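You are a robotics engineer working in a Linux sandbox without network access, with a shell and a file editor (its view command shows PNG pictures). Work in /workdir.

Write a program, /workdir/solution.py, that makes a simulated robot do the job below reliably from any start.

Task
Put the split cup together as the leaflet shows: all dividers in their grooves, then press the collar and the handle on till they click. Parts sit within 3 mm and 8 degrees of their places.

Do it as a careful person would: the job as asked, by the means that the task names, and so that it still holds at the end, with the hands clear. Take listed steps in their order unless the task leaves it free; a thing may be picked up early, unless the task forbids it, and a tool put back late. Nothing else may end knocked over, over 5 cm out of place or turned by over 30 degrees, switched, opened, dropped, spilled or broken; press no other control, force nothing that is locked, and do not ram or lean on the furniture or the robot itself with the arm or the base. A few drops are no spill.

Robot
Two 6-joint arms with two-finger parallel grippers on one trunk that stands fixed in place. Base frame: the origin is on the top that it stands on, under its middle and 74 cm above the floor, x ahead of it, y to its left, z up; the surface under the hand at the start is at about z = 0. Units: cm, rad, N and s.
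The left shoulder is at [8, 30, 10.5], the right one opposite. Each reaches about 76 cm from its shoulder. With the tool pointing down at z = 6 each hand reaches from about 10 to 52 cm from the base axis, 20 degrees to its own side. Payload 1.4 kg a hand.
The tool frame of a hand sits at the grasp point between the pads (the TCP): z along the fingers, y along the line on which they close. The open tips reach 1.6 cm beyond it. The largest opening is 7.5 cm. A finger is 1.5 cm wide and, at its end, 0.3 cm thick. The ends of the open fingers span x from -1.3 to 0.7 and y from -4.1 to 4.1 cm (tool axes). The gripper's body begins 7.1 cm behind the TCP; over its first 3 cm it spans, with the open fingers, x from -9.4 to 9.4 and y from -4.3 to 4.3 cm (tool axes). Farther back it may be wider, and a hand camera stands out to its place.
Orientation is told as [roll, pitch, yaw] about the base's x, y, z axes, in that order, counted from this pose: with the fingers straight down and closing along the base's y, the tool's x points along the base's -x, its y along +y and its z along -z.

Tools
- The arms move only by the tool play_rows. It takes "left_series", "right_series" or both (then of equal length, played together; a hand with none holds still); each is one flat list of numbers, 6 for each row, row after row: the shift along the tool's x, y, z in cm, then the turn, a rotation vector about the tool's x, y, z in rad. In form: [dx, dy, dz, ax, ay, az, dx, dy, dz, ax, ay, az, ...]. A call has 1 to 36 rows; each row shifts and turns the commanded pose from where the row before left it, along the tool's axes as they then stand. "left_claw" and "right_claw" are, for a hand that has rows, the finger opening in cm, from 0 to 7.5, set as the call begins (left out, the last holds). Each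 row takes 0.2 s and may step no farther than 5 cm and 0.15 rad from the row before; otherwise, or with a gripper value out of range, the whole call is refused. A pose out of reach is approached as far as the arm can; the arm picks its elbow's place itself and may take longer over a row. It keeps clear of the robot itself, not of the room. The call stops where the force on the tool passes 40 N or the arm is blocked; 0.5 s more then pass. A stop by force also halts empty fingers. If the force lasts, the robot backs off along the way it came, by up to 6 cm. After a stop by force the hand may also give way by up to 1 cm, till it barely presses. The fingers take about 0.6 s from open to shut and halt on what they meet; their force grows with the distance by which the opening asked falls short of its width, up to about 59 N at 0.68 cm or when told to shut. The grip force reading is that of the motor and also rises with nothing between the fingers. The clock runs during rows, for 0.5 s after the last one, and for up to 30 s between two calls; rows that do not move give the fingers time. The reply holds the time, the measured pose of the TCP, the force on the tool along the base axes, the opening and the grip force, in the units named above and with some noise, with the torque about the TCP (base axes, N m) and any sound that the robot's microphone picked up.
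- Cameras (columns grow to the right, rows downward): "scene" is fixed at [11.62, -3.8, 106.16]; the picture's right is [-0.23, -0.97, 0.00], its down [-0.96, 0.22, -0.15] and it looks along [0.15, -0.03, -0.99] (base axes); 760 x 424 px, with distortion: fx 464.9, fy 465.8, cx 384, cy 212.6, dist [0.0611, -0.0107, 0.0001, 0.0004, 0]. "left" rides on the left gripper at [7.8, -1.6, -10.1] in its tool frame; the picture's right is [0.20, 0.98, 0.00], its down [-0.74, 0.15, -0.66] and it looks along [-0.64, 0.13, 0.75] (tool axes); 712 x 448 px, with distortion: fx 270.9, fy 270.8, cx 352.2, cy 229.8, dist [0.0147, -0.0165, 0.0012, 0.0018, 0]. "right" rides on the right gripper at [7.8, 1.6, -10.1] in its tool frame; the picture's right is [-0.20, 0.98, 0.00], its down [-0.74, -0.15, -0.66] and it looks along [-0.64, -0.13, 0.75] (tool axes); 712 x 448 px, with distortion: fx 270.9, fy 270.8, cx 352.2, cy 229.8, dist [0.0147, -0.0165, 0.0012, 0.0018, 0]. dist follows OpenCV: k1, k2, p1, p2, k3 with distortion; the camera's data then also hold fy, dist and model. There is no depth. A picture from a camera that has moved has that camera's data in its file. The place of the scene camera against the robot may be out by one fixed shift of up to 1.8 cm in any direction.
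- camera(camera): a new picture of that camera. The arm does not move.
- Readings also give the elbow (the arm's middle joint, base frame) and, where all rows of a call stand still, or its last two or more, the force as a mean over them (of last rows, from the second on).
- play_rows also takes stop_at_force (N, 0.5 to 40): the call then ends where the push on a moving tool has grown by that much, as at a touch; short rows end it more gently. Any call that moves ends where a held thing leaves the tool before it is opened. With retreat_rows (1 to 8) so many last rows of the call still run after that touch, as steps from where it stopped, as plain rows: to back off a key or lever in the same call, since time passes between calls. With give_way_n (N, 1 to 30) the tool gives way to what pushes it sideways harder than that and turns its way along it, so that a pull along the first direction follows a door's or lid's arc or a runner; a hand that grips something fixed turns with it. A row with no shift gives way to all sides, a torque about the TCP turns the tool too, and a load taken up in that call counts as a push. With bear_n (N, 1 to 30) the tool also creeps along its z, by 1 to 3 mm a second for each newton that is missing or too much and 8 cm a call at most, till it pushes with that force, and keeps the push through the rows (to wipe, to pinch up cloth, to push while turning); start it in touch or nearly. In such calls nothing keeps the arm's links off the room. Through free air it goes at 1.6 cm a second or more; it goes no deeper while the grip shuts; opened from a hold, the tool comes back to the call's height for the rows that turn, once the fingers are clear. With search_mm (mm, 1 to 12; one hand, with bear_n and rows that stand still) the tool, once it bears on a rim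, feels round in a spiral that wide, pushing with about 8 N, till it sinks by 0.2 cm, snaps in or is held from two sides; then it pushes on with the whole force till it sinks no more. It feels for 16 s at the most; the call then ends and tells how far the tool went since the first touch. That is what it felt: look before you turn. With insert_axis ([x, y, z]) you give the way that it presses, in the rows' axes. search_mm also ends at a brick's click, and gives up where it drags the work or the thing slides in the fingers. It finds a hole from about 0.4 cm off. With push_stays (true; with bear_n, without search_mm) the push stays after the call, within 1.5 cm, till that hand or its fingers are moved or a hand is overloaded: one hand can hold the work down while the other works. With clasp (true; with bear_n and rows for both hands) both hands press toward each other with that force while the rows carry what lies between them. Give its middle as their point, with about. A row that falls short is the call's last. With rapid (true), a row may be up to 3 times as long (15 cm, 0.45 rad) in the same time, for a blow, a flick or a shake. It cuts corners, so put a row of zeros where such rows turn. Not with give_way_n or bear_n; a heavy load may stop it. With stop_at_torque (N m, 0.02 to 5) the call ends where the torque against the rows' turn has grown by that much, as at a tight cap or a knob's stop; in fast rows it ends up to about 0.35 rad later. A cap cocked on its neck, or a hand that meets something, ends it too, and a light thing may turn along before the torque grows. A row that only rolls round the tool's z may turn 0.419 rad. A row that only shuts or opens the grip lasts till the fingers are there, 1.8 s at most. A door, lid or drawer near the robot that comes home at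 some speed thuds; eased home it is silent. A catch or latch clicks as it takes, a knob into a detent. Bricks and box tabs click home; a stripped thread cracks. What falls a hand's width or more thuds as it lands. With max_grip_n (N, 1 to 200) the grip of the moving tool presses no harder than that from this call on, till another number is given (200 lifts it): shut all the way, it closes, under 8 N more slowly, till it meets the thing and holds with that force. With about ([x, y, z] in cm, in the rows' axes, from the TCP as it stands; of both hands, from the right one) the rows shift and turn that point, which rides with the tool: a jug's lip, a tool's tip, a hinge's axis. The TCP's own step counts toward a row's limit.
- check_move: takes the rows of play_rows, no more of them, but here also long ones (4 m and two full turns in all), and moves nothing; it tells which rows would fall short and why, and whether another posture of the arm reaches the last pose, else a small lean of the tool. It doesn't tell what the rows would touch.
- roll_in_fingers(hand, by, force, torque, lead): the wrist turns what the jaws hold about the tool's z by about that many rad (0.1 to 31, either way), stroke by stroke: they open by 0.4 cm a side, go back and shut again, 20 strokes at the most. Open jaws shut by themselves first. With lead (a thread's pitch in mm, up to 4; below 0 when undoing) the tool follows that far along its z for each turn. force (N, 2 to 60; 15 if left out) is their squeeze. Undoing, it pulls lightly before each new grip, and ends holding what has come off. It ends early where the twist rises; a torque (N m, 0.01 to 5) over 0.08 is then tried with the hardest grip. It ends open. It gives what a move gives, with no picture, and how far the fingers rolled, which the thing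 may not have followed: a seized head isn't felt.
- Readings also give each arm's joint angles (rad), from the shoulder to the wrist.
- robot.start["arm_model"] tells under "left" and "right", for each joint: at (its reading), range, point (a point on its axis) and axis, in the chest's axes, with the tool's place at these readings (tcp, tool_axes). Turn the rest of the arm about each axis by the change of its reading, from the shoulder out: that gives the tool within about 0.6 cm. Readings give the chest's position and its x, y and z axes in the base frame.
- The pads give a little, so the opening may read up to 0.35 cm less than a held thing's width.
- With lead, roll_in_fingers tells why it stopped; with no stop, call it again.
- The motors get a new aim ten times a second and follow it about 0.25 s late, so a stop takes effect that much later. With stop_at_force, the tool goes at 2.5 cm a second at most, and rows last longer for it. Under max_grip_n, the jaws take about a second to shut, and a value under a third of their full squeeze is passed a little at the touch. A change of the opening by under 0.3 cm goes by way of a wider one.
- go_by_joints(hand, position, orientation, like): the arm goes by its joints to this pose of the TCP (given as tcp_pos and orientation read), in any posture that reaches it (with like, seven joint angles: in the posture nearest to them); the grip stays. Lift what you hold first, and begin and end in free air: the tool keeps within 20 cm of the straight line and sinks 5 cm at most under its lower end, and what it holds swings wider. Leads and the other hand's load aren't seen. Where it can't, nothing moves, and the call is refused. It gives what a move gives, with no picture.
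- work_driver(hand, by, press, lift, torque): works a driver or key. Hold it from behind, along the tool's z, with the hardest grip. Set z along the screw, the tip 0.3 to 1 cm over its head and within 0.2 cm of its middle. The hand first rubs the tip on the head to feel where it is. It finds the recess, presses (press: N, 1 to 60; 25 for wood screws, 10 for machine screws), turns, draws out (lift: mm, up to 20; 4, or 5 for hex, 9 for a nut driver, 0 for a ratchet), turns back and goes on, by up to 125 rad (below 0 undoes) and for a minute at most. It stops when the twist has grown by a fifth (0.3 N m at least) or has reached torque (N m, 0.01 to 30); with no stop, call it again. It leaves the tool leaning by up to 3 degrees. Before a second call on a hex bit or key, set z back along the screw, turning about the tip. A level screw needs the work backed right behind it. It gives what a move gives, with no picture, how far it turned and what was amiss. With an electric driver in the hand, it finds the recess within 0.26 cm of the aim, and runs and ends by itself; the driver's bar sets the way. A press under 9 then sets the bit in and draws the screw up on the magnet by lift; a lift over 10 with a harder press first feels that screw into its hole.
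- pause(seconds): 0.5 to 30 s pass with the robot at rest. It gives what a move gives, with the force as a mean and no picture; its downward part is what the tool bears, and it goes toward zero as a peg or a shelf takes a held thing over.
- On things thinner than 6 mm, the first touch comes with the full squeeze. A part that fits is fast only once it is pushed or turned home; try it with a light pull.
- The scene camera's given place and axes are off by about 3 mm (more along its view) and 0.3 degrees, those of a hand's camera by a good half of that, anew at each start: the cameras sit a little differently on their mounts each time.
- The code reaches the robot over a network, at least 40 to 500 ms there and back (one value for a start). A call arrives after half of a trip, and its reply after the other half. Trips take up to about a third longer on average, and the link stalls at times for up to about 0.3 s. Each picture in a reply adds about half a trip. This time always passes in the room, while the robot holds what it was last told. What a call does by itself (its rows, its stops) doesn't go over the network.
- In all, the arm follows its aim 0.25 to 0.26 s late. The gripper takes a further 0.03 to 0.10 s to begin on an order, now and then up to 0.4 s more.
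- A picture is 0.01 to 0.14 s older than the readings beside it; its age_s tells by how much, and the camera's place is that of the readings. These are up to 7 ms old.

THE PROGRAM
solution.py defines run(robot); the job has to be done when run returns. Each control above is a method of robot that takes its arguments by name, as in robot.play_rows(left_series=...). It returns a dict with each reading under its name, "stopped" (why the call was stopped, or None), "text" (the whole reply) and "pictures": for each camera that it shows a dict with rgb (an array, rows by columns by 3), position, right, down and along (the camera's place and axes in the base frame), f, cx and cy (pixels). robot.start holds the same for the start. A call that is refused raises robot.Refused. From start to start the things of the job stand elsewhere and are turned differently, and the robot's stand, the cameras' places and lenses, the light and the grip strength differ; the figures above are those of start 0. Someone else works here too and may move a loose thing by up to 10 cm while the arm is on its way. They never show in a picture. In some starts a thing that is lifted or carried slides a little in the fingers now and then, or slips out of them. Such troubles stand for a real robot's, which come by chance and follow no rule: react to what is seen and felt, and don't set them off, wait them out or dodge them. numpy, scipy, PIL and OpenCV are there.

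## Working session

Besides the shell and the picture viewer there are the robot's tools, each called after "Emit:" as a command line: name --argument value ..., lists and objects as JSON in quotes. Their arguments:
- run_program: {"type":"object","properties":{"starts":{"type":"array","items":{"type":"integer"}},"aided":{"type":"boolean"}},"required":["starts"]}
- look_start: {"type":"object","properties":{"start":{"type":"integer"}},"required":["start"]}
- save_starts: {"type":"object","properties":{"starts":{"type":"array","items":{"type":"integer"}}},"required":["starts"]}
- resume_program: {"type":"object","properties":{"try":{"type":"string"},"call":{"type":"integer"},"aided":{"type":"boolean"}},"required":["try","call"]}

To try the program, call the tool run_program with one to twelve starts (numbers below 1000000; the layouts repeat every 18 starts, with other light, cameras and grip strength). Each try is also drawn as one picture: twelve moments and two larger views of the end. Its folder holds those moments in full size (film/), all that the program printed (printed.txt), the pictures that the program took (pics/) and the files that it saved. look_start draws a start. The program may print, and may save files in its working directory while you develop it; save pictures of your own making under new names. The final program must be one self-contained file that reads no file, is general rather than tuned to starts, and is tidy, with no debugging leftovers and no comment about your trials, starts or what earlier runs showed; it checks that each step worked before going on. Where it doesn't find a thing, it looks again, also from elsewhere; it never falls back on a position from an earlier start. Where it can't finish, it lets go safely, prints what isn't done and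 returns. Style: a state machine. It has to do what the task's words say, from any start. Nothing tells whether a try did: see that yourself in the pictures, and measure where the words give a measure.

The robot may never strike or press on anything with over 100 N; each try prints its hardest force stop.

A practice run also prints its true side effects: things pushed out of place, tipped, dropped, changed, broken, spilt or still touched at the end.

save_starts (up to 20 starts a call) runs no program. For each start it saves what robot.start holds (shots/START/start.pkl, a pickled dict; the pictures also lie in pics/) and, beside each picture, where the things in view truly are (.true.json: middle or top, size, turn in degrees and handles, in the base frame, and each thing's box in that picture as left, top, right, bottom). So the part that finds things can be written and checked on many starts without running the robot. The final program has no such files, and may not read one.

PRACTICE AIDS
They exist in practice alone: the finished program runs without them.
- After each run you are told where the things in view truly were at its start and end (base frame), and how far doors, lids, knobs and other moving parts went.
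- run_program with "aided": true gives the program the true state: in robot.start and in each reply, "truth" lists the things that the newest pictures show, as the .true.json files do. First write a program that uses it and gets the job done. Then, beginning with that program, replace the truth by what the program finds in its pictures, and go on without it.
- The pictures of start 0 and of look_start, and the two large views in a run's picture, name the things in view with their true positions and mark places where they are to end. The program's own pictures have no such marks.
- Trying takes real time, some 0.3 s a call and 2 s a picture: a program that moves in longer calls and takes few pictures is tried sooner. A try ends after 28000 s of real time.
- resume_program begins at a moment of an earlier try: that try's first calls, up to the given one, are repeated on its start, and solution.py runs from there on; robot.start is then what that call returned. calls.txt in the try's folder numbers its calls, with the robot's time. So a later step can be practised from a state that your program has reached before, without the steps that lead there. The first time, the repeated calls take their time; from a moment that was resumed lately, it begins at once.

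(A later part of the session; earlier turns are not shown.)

```bash
cd /workdir; ls -la . src dev; cat src/a_math.py; cat src/b_solid.py
```

```text
.:
total 40
drwxr-xr-x  8 agent agent 4096 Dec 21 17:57 .
drwxr-xr-x 22 root  root  4096 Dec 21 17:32 ..
drwxr-xr-x  2 agent agent 4096 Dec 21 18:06 dev
drwxr-xr-x  2 agent agent 4096 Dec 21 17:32 pics
drwxr-xr-x  4 agent agent 4096 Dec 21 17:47 runs
drwxr-xr-x 20 agent agent 4096 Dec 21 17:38 shots
-rw-r--r--  1 agent agent 6487 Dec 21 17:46 solution.py
drwxr-xr-x  2 agent agent 4096 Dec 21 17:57 src
drwxr-xr-x  3 agent agent 4096 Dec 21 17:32 start0

dev:
total 68
drwxr-xr-x 2 agent agent 4096 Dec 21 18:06 .
drwxr-xr-x 8 agent agent 4096 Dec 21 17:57 ..
-rw-r--r-- 1 agent agent 3741 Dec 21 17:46 base.py
-rw-r--r-- 1 agent agent 3818 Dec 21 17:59 cams.pkl
-rw-r--r-- 1 agent agent  820 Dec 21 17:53 crop.py
-rw-r--r-- 1 agent agent 2563 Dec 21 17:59 cupfits.pkl
-rw-r--r-- 1 agent agent 1460 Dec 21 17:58 f1.py
-rw-r--r-- 1 agent agent 1626 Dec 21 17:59 f2.py
-rw-r--r-- 1 agent agent 1408 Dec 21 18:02 f3.py
-rw-r--r-- 1 agent agent 1951 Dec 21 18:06 f4.py
-rw-r--r-- 1 agent agent 2643 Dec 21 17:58 fitlib.py
-rw-r--r-- 1 agent agent 1687 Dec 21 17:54 g1.py
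-rw-r--r-- 1 agent agent  952 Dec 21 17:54 grid.py
-rw-r--r-- 1 agent agent 1316 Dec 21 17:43 k0.py
-rw-r--r-- 1 agent agent  690 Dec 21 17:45 k1.py
-rw-r--r-- 1 agent agent 3217 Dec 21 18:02 m0.py
-rw-r--r-- 1 agent agent  564 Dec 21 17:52 mont.py

src:
total 32
drwxr-xr-x 2 agent agent 4096 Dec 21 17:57 .
drwxr-xr-x 8 agent agent 4096 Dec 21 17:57 ..
-rw-r--r-- 1 agent agent 2295 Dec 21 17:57 a_math.py
-rw-r--r-- 1 agent agent 4429 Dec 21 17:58 b_solid.py
-rw-r--r-- 1 agent agent 9692 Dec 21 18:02 d_view.py
"""Assembles the split cup: dividers into their grooves, then the collar, then the handle.

The arms' readings are off by some degrees, so every fine move is steered by the hand cameras:
solid models of the parts are fitted to the edges in the pictures. Lengths are in cm, angles in rad.
"""
from dataclasses import dataclass, field

import cv2
import numpy as np
from numpy import pi, radians
from numpy.linalg import inv, norm
from scipy.spatial import ConvexHull


# ---------------------------------------------------------------- rigid motions

def rot(vector):
    return cv2.Rodrigues(np.array(vector, float))[0]


def rx(angle):
    return rot([angle, 0, 0])


def ry(angle):
    return rot([0, angle, 0])


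def rz(angle):
    return rot([0, 0, angle])


def rotvec(R):
    skew = np.array([R[2, 1] - R[1, 2], R[0, 2] - R[2, 0], R[1, 0] - R[0, 1]]) / 2
    sine, cosine = norm(skew), (np.trace(R) - 1) / 2
    if sine < 1e-6:
        return skew if cosine > 0 else cv2.Rodrigues(np.array(R))[0].ravel()
    return skew / sine * np.arctan2(sine, cosine)


def pose(p=(0, 0, 0), R=np.eye(3)):
    T = np.eye(4)
    T[:3, :3], T[:3, 3] = R, p
    return T


def apply(T, points):
    return np.asarray(points, float) @ T[:3, :3].T + T[:3, 3]


def shifted(T, by):
    return pose(T[:3, 3] + by, T[:3, :3])


def nudge(T, twist):
    """T moved by a shift and a turn along its own axes."""
    return T @ pose(twist[:3], rot(twist[3:]))


def twist_between(A, B):
    D = inv(A) @ B
    return np.r_[D[:3, 3], rotvec(D[:3, :3])]


def blend(A, B, share):
    return nudge(A, twist_between(A, B) * share)


def adjoint(T):
    R, (x, y, z) = T[:3, :3], T[:3, 3]
    return np.block([[R, np.array([[0, -z, y], [z, 0, -x], [-y, x, 0]]) @ R], [np.zeros((3, 3)), R]])


def spread(shift, turn):
    """Covariance of a pose from the standard deviations along and about its axes."""
    return np.diag(np.r_[np.broadcast_to(shift, 3), np.broadcast_to(turn, 3)] ** 2)


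def carry_spread(cov, source, target):
    """The covariance of the frame `source`, told in the frame `target` that is fixed to it."""
    A = adjoint(inv(target) @ source)
    return A @ cov @ A.T


def yaw_of(T):
    return np.arctan2(T[1, 0], T[0, 0])


def unit(v):
    return v / (norm(v, axis=-1, keepdims=True) + 1e-12)


# ---------------------------------------------------------------- solids

def box(x0, x1, y0, y1, z0, z1):
    return np.array([[x, y, z] for x in (x0, x1) for y in (y0, y1) for z in (z0, z1)], float)


def prism(outline, axis, low, high):
    """A convex outline in the two other axes, drawn out along `axis`."""
    return np.vstack([np.insert(np.array(outline, float), axis, level, axis=1) for level in (low, high)])


def mirrored(piece, axis):
    return piece * np.where(np.arange(3) == axis, -1, 1)


class Solid:
    """A union of convex pieces, with points along its edges.

    `shade` names the picture channel in which the solid stands out from what lies behind it.
    With `creases`, edges between a well lit face and a shaded one count too.
    """

    def __init__(self, pieces, shade=None, creases=False, step=0.25):
        self.pieces, self.shade = pieces, shade
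        self.corners = np.vstack(pieces)
        self.middle = (self.corners.min(0) + self.corners.max(0)) / 2
        self.radius = norm(self.corners - self.middle, axis=1).max()
        hulls = [ConvexHull(piece) for piece in pieces]
        faces = [np.unique(hull.equations.round(6) + 0.0, axis=0) for hull in hulls]
        most = max(map(len, faces))
        self.planes = np.array([np.vstack([f] + [f[:1]] * (most - len(f))) for f in faces])
        self._sample_edges(hulls, step)
        self.lighter = self._light(0) - self._light(1) if creases else np.zeros(len(self.points))

    def _sample_edges(self, hulls, step):
        rows, first = [], 0
        for hull in hulls:
            for a, neighbours in enumerate(hull.neighbors):
                for b in neighbours[neighbours > a]:
                    na, nb = hull.equations[a, :3], hull.equations[b, :3]
                    if na @ nb < 0.999:
                        i, j = np.intersect1d(hull.simplices[a], hull.simplices[b])
                        count = max(1, round(norm(hull.points[i] - hull.points[j]) / step))
                        rows += [(first + i, first + j, (k + 0.5) / count, *na, *nb) for k in range(count)]
            first += len(hull.points)
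        rows = np.array(rows)
        start, end = self.corners[rows[:, 0].astype(int)], self.corners[rows[:, 1].astype(int)]
        points, na, nb = start + (end - start) * rows[:, 2:3], rows[:, 3:6], rows[:, 6:9]
        cosine = np.sum(na * nb, axis=1, keepdims=True)
        free = ((self.distance(points + 0.02 * unit(nb - cosine * na) - 0.002 * na) > 0)
                & (self.distance(points + 0.02 * unit(na - cosine * nb) - 0.002 * nb) > 0))
        self.points, self.tangents = points[free], unit(end - start)[free]
        self.normals = np.stack([na, nb], axis=1)[free]
        self.rows = rows[free]

    def _light(self, face):
        """The share of the sky's light that falls on one of the two faces beside each edge point."""
        mine, other = self.normals[:, face], self.normals[:, 1 - face]
        spots = self.points + 0.01 * mine - 0.12 * unit(other - mine * np.sum(mine * other, axis=1)[:, None])
        sky = [rz(k * pi / 6) @ ry(slant) @ [0, 0, 1] for k in range(12) for slant in (0.4, 0.9, 1.3)]
        return sum(np.clip(mine @ d, 0, 1) * ~self.hides(200 * d, spots) for d in sky) / sum(d[2] for d in sky)

    def distance(self, points):
        """A lower bound of each point's distance to the solid; negative inside."""
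        levels = points @ self.planes[..., :3].reshape(-1, 3).T + self.planes[..., 3].ravel()
        return levels.reshape(len(points), *self.planes.shape[:2]).max(2).min(1)

    def hides(self, eye, points, grow=0.0):
        """Which of the points the solid hides from the eye (all in the solid's frame)."""
        rays = points - eye
        nearest = np.clip(rays @ (self.middle - eye) / np.sum(rays ** 2, axis=1), 0, 1)
        close = norm(eye + rays * nearest[:, None] - self.middle, axis=1) < self.radius + grow + 0.1
        hidden = np.zeros(len(points), bool)
        if close.any():
            level = self.planes[..., :3] @ eye + self.planes[..., 3] - grow
            rate = (rays[close] @ self.planes[..., :3].reshape(-1, 3).T).reshape(-1, *level.shape)
            at = -level / np.where(np.abs(rate) < 1e-9, 1e-9, rate)
            enter = np.where(rate <= -1e-9, at, 0).max(2)
            leave = np.where(rate > -1e-9, at, 1).min(2)
            hidden[close] = (np.minimum(leave, 1) - enter > 1e-4).any(1)
        return hidden
```

```bash
cd /workdir; cat src/d_view.py; cat dev/base.py; cat dev/m0.py
```

```text
# ---------------------------------------------------------------- pictures

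@dataclass
class Fit:
    pose: np.ndarray
    cov: np.ndarray
    share: float
    count: int
    misfit: float = 0.0


class View:
    """One picture. Poses are given in the camera's frame; `frame` is the camera's pose as read."""

    EDGE = 0.012

    def __init__(self, picture):
        self.rgb = picture["rgb"]
        self.size = np.array(self.rgb.shape[1::-1])
        axes = np.c_[picture["right"], picture["down"], picture["along"]]
        self.frame = pose(picture["position"], rot(rotvec(axes)))
        self.focal = np.array([picture["f"], picture.get("fy", picture["f"])])
        self.centre = np.array([picture["cx"], picture["cy"]])
        self.dist = np.array(picture.get("dist", np.zeros(5)), float)
        r, g, b = np.moveaxis(self.rgb.astype(np.float32), 2, 0)
        grey = 0.3 * r + 0.5 * g + 0.2 * b
        self.level = cv2.GaussianBlur(grey, (0, 0), 2.5) + 0.15 * float(np.median(grey))
        self.channels = {"light": grey, "dark": -grey, "teal": (g + b) / 2 - r, "pink": (r + b) / 2 - g}
        self.blockers = []
        self._responses = {}

    def project(self, points):
        x, y = np.moveaxis(points[..., :2] / np.maximum(points[..., 2:], 1e-3), -1, 0)
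        k1, k2, p1, p2, k3 = self.dist
        r2 = np.minimum(x * x + y * y, 3.0)
        gain = 1 + r2 * (k1 + r2 * (k2 + r2 * k3))
        u = x * gain + 2 * p1 * x * y + p2 * (r2 + 2 * x * x)
        v = y * gain + p1 * (r2 + 2 * y * y) + 2 * p2 * x * y
        return np.stack([u, v], axis=-1) * self.focal + self.centre

    def rays(self, pixels):
        K = np.array([[self.focal[0], 0, self.centre[0]], [0, self.focal[1], self.centre[1]], [0, 0, 1]])
        flat = cv2.undistortPoints(np.array(pixels, float).reshape(-1, 1, 2), K, self.dist)[:, 0]
        return np.c_[flat, np.ones(len(flat))]

    def open_to_view(self, points, others=(), border=3):
        """Which points lie in the picture and are not behind the hand or the other solids."""
        pixels = self.project(points)
        seen = (points[:, 2] > 1) & np.all((pixels > border) & (pixels < self.size - 1 - border), axis=1)
        for solid, T, grow in [*self.blockers, *others]:
            back = inv(T)
            seen[seen] = ~solid.hides(back[:3, 3], apply(back, points[seen]), grow)
        return seen

    def edges(self, solid, T, others=(), stride=1):
        """The solid's visible edge points: indices, pixels, and normals toward the falling channel."""
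        eye = inv(T)[:3, 3]
        facing = np.einsum("nkj,nj->nk", solid.normals, unit(eye - solid.points))
        outline = (facing[:, 0] > 0) != (facing[:, 1] > 0)
        crease = (facing.min(1) > 0) & (np.abs(solid.lighter) > 0.12)
        index = np.flatnonzero(outline | crease)[::stride]
        index = index[self.open_to_view(apply(T, solid.points[index]), others)]
        outward = unit(solid.normals[index].sum(1))
        beside = solid.points[index] + 0.01 * outward
        depth = np.where(outline[index, None] & (solid.shade != "light"), 3.0, 1.0)
        index = index[~solid.hides(eye, eye + (beside - eye) * depth)]
        points = solid.points[index]
        side = np.where((solid.lighter[index, None] > 0) == (solid.shade == "light"), solid.normals[index, 1], solid.normals[index, 0])
        away = np.where(outline[index, None], solid.normals[index].sum(1), side)
        pixels = self.project(apply(T, points))
        along = self.project(apply(T, points + 0.01 * solid.tangents[index])) - pixels
        across = unit(along)[:, ::-1] * [1, -1]
        sign = np.sum((self.project(apply(T, points + 0.01 * away)) - pixels) * across, axis=1)
        long_enough = norm(along, axis=1) > 0.002 * self.focal[0] / norm(eye - points, axis=1)
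        return index[long_enough], pixels[long_enough], (across * np.sign(sign)[:, None])[long_enough]

    def group_edges(self, members, T, others=(), stride=1):
        for k, (solid, place) in enumerate(members):
            if solid.shade:
                rest = [(s, T @ p, 0.0) for s, p in members[:k] + members[k + 1:]]
                index, pixels, across = self.edges(solid, T @ place, [*others, *rest], stride)
                if len(index):
                    yield solid, place, index, pixels, across

    def measure(self, shade, pixels, across, reach):
        """Offset and strength of the best edge within `reach` pixels along each normal."""
        offsets = np.arange(-reach - 1.5, reach + 1.6, 0.5)
        sideways = across[:, ::-1] * [1, -1]
        grid = pixels[:, None] + offsets[:, None] * across[:, None]
        profile = sum(cv2.remap(self.channels[shade], (grid + s * sideways[:, None]).astype(np.float32), None,
                                cv2.INTER_CUBIC, borderMode=cv2.BORDER_REPLICATE) for s in (-1, 0, 1)) / 3
        fall = (profile[:, :-4] + profile[:, 1:-3] - profile[:, 3:-1] - profile[:, 4:]) / 3
        level = cv2.remap(self.level, grid[:, 3:-3].astype(np.float32), None, cv2.INTER_LINEAR,
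                          borderMode=cv2.BORDER_REPLICATE)
        before, at, after = fall[:, :-2], fall[:, 1:-1], fall[:, 2:]
        contrast = np.where((at >= before) & (at > after), at / level, 0)
        merit = np.minimum(contrast, 0.15) * np.exp(-0.5 * (offsets[3:-3] / (0.8 * reach)) ** 2)
        best = np.arange(len(pixels)), merit.argmax(1)
        curve = np.minimum(before[best] - 2 * at[best] + after[best], -1e-6)
        fine = np.clip(0.5 * (before[best] - after[best]) / curve, -0.5, 0.5)
        return offsets[3:-3][best[1]] + 0.5 * fine, contrast[best]

    def _linearise(self, members, T, others, reach):
        rows = []
        for solid, place, index, pixels, across in self.group_edges(members, T, others):
            offset, strength = self.measure(solid.shade, pixels, across, reach)
            rows.append(np.c_[apply(place, solid.points[index]), across, pixels + across * offset[:, None], strength])
        return np.vstack(rows) if rows else np.zeros((0, 8))

    def fit(self, members, prior, cov, start=None, others=(), reaches=(6, 4, 2.5, 1.5)):
        """Fits a rigid group of (solid, place) to the picture, weighed against the prior pose."""
        T, weight = prior if start is None else start, inv(cov)
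        result = Fit(T, cov, 0.0, 0)
        for reach in reaches:
            rows = self._linearise(members, T, others, reach)
            if len(rows) < 8:
                return Fit(T, cov, 0.0, len(rows))
            points, across, target, strength = rows[:, :3], rows[:, 3:5], rows[:, 5:7], rows[:, 7]
            trust = np.clip((strength - self.EDGE) / 0.06, 0, 1)
            for width in reach * np.array([0.8, 0.55, 0.4, 0.3]):
                seen = apply(T, points)
                error = np.sum((target - self.project(seen)) * across, axis=1)
                pull = np.c_[across * self.focal, -np.sum(across * self.focal * seen[:, :2], axis=1) / seen[:, 2]]
                pull = pull / seen[:, 2:] @ T[:3, :3]
                jacobian = np.c_[pull, np.cross(points, pull)]
                w = trust / (1 + (error / width) ** 2) ** 2 / (1.0 + 0.3 * reach) ** 2
                normal = jacobian.T @ (jacobian * w[:, None]) + weight
                away = twist_between(prior, T)
                T = nudge(T, np.linalg.solve(normal, jacobian.T @ (w * error) - weight @ away))
            hit = np.clip((strength - self.EDGE) / 0.02, 0, 1) * np.exp(-0.5 * (error / 0.9) ** 2)
            result = Fit(T, inv(normal), float(hit.mean()), len(rows), float(away @ weight @ away))
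        return result

    def _response(self, shade, scale):
        """How well each place of the reduced picture suits an edge, for 16 directions."""
        if (shade, scale) not in self._responses:
            smooth = cv2.GaussianBlur(self.channels[shade], (0, 0), 0.8)
            gx, gy = (cv2.Sobel(smooth, cv2.CV_32F, *d) / (8 * self.level) for d in ((1, 0), (0, 1)))
            size = np.hypot(gx, gy) + 1e-6
            maps = []
            for angle in np.arange(16) * pi / 8:
                agree = np.clip(-(gx * np.cos(angle) + gy * np.sin(angle)) / size, 0, 1) ** 6
                wide = cv2.dilate((agree * np.clip((size - self.EDGE) / 0.05, 0, 1)).astype(np.float32),
                                  np.ones((scale + 1, scale + 1)))
                maps.append(cv2.GaussianBlur(wide, (0, 0), 0.6 * scale)[::scale, ::scale])
            self._responses[shade, scale] = np.pad(np.array(maps), ((0, 0), (64, 64), (64, 64)))
        return self._responses[shade, scale]

    def slide(self, members, T, reach, others=(), scale=2, stride=3):
        """Slides the group's outline over the picture; gives the best score and the pose turned there."""
        half = min(int(reach / scale), 63)
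        total, count, middle = 0.0, 0, []
        for solid, _, _, pixels, across in self.group_edges(members, T, others, stride):
            windows = np.lib.stride_tricks.sliding_window_view(
                self._response(solid.shade, scale), (2 * half + 1, 2 * half + 1), axis=(1, 2))
            u, v = (np.round(pixels / scale).astype(int) + 64 - half).T
            direction = np.round(np.arctan2(across[:, 1], across[:, 0]) * 8 / pi).astype(int) % 16
            total = total + windows[direction, v, u].sum(0)
            count += len(pixels)
            middle += list(pixels)
        if count < 8:
            return 0.0, T
        v, u = np.unravel_index(np.argmax(total), total.shape)
        middle = np.mean(middle, axis=0)
        a, b = unit(self.rays([middle, middle + scale * np.array([u - half, v - half])]))
        return total[v, u] / (count + 8), pose(R=rot(np.cross(a, b))) @ T


import numpy as np, cv2, pickle
from scipy.spatial.transform import Rotation as Rot
np.set_printoptions(precision=3, suppress=True, linewidth=170)
R0 = np.diag([-1.0, 1.0, -1.0])
def rpy(o):
    return Rot.from_euler('xyz', o).as_matrix() @ R0
def pose(p=(0,0,0), R=np.eye(3)):
    T = np.eye(4); T[:3, :3] = R; T[:3, 3] = p; return T
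def rot(v): return cv2.Rodrigues(np.asarray(v,float))[0]
def rx(a): return rot([a,0,0])
def ry(a): return rot([0,a,0])
def rz(a): return rot([0,0,a])
inv=np.linalg.inv
LO=np.array([-2.58,-1.536,0.035-np.pi/2,-1.536-np.pi/2,-1.536,-2.059]);HI=np.array([2.58,2.059,3.054-np.pi/2,1.536-np.pi/2,1.536,2.059])
def fk(q,sy):
    T=pose([6,30*sy,10.5],rz(q[0]))@pose([2,0,0],ry(q[1]))@pose([0,0,26.4],ry(q[2]))@pose([24.5,0,6],ry(q[3]))@pose([0,0,-7.4],rx(q[4]))@pose(R=rz(q[5]))
    return T@pose([-4.4,0,-16.63],R0)
def ik(T,sy):
    W=T[:3,3]-4.4*T[:3,0]-16.63*T[:3,2]-[6,30*sy,10.5]
    q0=np.arctan2(W[1],W[0])
    M=rz(-q0)@T[:3,:3]@R0
    q4=np.arcsin(np.clip(-M[1,2],-1,1)); s=np.arctan2(M[0,2],M[2,2]); q5=np.arctan2(M[1,0],M[1,1])
    r=np.hypot(W[0],W[1])-2+7.4*np.sin(s); h=W[2]+7.4*np.cos(s)
    a,b=26.4,np.hypot(24.5,6); d=np.hypot(r,h)
    if d>a+b-0.01 or d<3: return None
    q1=np.arctan2(r,h)-np.arccos((a*a+d*d-b*b)/(2*a*d))
    q2=np.pi-np.arccos((a*a+b*b-d*d)/(2*a*b))-np.arctan2(24.5,6)
    return np.array([q0,q1,q2,s-q1-q2,q4,q5])
def margin(T,sy):
    q=ik(T,sy)
    return -9 if q is None else min((q-LO).min(),(HI-q).min())
def tool(az,tilt,roll=0):
    "fingers lean by tilt toward azimuth az"
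    return rz(az)@ry(-tilt)@rz(roll)@R0
class Arm:
    def __init__(s, robot, side):
        s.r, s.side = robot, side
        s.sy = 1 if side=='left' else -1
        s.last = robot.start
        s.cmd = s.read()
        s.log=[]
    def read(s):
        return pose(s.last[s.side + '_tcp_pos'], rpy(s.last[s.side + '_orientation']))
    def q(s):
        j=np.array(s.last[s.side+'_joint angles'])
        return np.array([-s.sy*j[0],j[1],j[3]-np.pi/2,j[4]-np.pi/2,s.sy*(j[5]-np.pi/2),s.sy*j[6]])
    def play(s,path,claw=None,**kw):
        rows=[];a=s.cmd
        for b in path:
            D=inv(a)@b; rows.append(list(D[:3,3])+list(Rot.from_matrix(D[:3,:3]).as_rotvec())); a=b
        for i in range(0, len(rows), 36):
            a = {s.side + '_series': [float(x) for r in rows[i:i + 36] for x in r]}
            if claw is not None: a[s.side + '_claw'] = claw
            s.last = s.r.play_rows(**a, **kw)
            if s.last['stopped'] or 'reach' in s.last['text']: print('!!',s.last['stopped'],[l for l in s.last['text'].split('\n') if 'reach' in l])
        s.cmd=path[-1].copy()
        return s.last
    def line(s,T,hold=0,step=3.0,turn=0.12,**kw):
        a=s.cmd; rv=Rot.from_matrix(a[:3,:3].T@T[:3,:3]).as_rotvec()
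        n=max(1,int(np.ceil(max(np.linalg.norm(T[:3,3]-a[:3,3])/step,np.linalg.norm(rv)/turn))))
        path=[pose(a[:3,3]+(T[:3,3]-a[:3,3])*k/n,a[:3,:3]@rot(rv*k/n)) for k in range(1,n+1)]
        m=min(margin(p,s.sy) for p in path)
        if m<0.02: print('margin',m)
        return s.play(path+[T]*hold,**kw)
    def joint(s,T,hold=0,**kw):
        a,b=ik(s.cmd,s.sy),ik(T,s.sy)
        assert margin(T,s.sy)>0,(T,b)
        for n in range(1,200):
            path=[fk(a+(b-a)*k/n,s.sy) for k in range(n+1)]
            if all(np.linalg.norm(u[:3,3]-v[:3,3])<4 and Rot.from_matrix(u[:3,:3].T@v[:3,:3]).magnitude()<0.14 for u,v in zip(path,path[1:])): break
        return s.play(path[1:]+[T]*hold,**kw)
    def shot(s,name):
        c=s.r.camera(camera=s.side)
        s.log.append((name,c['pictures'][s.side],s.cmd.copy(),s.read(),s.last[s.side+'_opening']))
        cv2.imwrite(name+'.png',c['pictures'][s.side]['rgb'][:,:,::-1])
        return c
def cup_pieces(L=4.3,W=4.5,t=0.3,H=7.0,r=0.45,pitch=1.6,g=0.4,depth=0.3,top=6.4,ch=0.15,floor=0.3,lx0=4.7,lx1=6.4,lw=0.85,lz0=3.0,lz1=5.3,hw=0.5,hx=5.55):
    k=0.293*r
    end=prism([(L-t,-W+t),(L-k,-W+k),(L,-W+r),(L,W-r),(L-k,W-k),(L-t,W-t)],2,0,H)
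    side=prism([(-L+t,W-t),(-L+k,W-k),(-L+r,W),(L-r,W),(L-k,W-k),(L-t,W-t)],2,0,H)
    P=[end,mirrored(end,0),side,mirrored(side,1),box(-L+t,L-t,-W+t,W-t,0,floor)]
    for i in range(-2,3):
        a,b=(i-.5)*pitch+g/2,(i+.5)*pitch-g/2
        rib=prism([(a,floor),(b,floor),(b,top-2*ch),(b-ch,top),(a+ch,top),(a,top-2*ch)],0,L-t-depth,L-t)
        P+=[rib,mirrored(rib,0)]
    P+=[box(L,hx-hw,-lw,lw,lz0,lz1),box(hx+hw,lx1,-lw,lw,lz0,lz1),box(hx-hw,hx+hw,hw,lw,lz0,lz1),box(hx-hw,hx+hw,-lw,-hw,lz0,lz1)]
    return P
def div_pieces(H,w=3.95,t=0.15,body=6.6,tw=1.6,c=0.2):
    return [prism([(-w+c,0),(w-c,0),(w,c),(w,body-.1),(w-.1,body),(-w+.1,body),(-w,body-.1),(-w,c)],1,-t,t),prism([(-tw,body),(tw,body),(tw,H-.3),(tw-.3,H),(-tw+.3,H),(-tw,H-.3)],1,-t,t)]
def finger_pieces():
    tip=np.vstack([box(-0.4,0.9,0,0.25,1.5,1.6),box(-3.3,0.9,0,0.75,-1.4,-1.3)])
    mid=np.vstack([box(-3.3,0.9,0,0.75,-1.4,-1.3),box(-6.8,0.9,0,2.3,-5.1,-5.0)])
    root=np.vstack([box(-6.8,0.9,0,2.3,-5.1,-5.0),box(-9.4,0.9,0,2.3,-7.1,-6.9)])
    return [tip,mid,root]
FING=Solid(finger_pieces()); FING2=Solid([mirrored(p,1) for p in finger_pieces()]); PALM=Solid([box(-9.4,1.2,-5,5,-10,-6.2)])
def mkview(l):
    v=View(l[1]); v.tool=inv(v.frame)@l[3]; o=l[4]/2
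    v.blockers=[(FING,v.tool@pose([0,o,0]),0.3),(FING2,v.tool@pose([0,-o,0]),0.3),(PALM,v.tool,0.1)]
    return v
def nest_pieces(a=4.4,b=4.6,w=0.8,h=0.8):
    return [box(a,a+w,-b-w,b+w,0,h),box(-a-w,-a,-b-w,b+w,0,h),box(-a,a,b,b+w,0,h),box(-a,a,-b-w,-b,0,h)]
I=np.eye(4)
def collar_pieces(a=4.65,b=4.85,r=0.6,hs=1.0,h=1.4,xi=3.6,xs=3.4,yi=4.0,tip=7.35,tw=1.3,sp=4.3,lip=0.3,top=1.8,hp=1.1,t=0.3,lx=4.3,ly=4.4):
    k=0.293*r
    end=prism([(a-t,-b+t),(a-k,-b+k),(a,-b+r),(a,b-r),(a-k,b-k),(a-t,b-t)],2,0,h)
    side=prism([(-a+t,b-t),(-a+k,b-k),(-a+r,b),(a-r,b),(a-k,b-k),(a-t,b-t)],2,0,h)
    P=[end,mirrored(end,0),side,mirrored(side,1)]
    fl=box(-a+t,a-t,yi,b-t,hs,h)
    P+=[fl,mirrored(fl,1),box(xi,a-t,-yi,yi,hs,h),box(-a+t,-xs,-yi,yi,hs,h)]
    P+=[prism([(-a+.1,sp),(-tip,tw),(-tip,-tw),(-a+.1,-sp)],2,hp,h)]
    l1=prism([(-tip,tw),(-lx,ly),(-lx+lip*.7,ly-lip*.7),(-tip+lip*.7,tw-lip*.7)],2,h,top)
    l2=prism([(-lx,ly),(-xs,b-.1),(-xs,b-.1-lip),(-lx+lip*.7,ly-lip*.7)],2,h,top)
    return P+[l1,l2,mirrored(l1,1),mirrored(l2,1)]
def handle_pieces(x0=0.55,x1=4.4,xb=3.1,w=0.8,h=1.2,low=4.3,p=0.45,pl=2.3,pc=0.12,c=0.12,wb=0.8):
    arm=box(-x0,x1,-w,w,0,h)
    bar=prism([(xb+c,-wb),(x1-c,-wb),(x1,-wb+c),(x1,wb-c),(x1-c,wb),(xb+c,wb),(xb,wb-c),(xb,-wb+c)],2,-low,0)
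    peg=np.vstack([box(-p,p,-p,p,-pl+2*pc,0),box(-p+pc,p-pc,-p+pc,p-pc,-pl,-pl)[::2]])
    return [arm,bar,peg]
def coarse(v,mem,T0,cov,reach=25):
    c=[]
    for a in (-.05,0,.05):
      for s in (.95,1,1.05):
        T=pose(R=rot(unit(T0[:3,3])*a))@T0; T[:3,3]*=s
        c.append(v.slide(mem,T,reach))
    return max([v.fit(mem,T0,cov,T,reaches=(6,4,4,2.5,2.5,1.5)) for sc,T in sorted(c,key=lambda x:-x[0])[:4]],key=lambda f:f.share)
```

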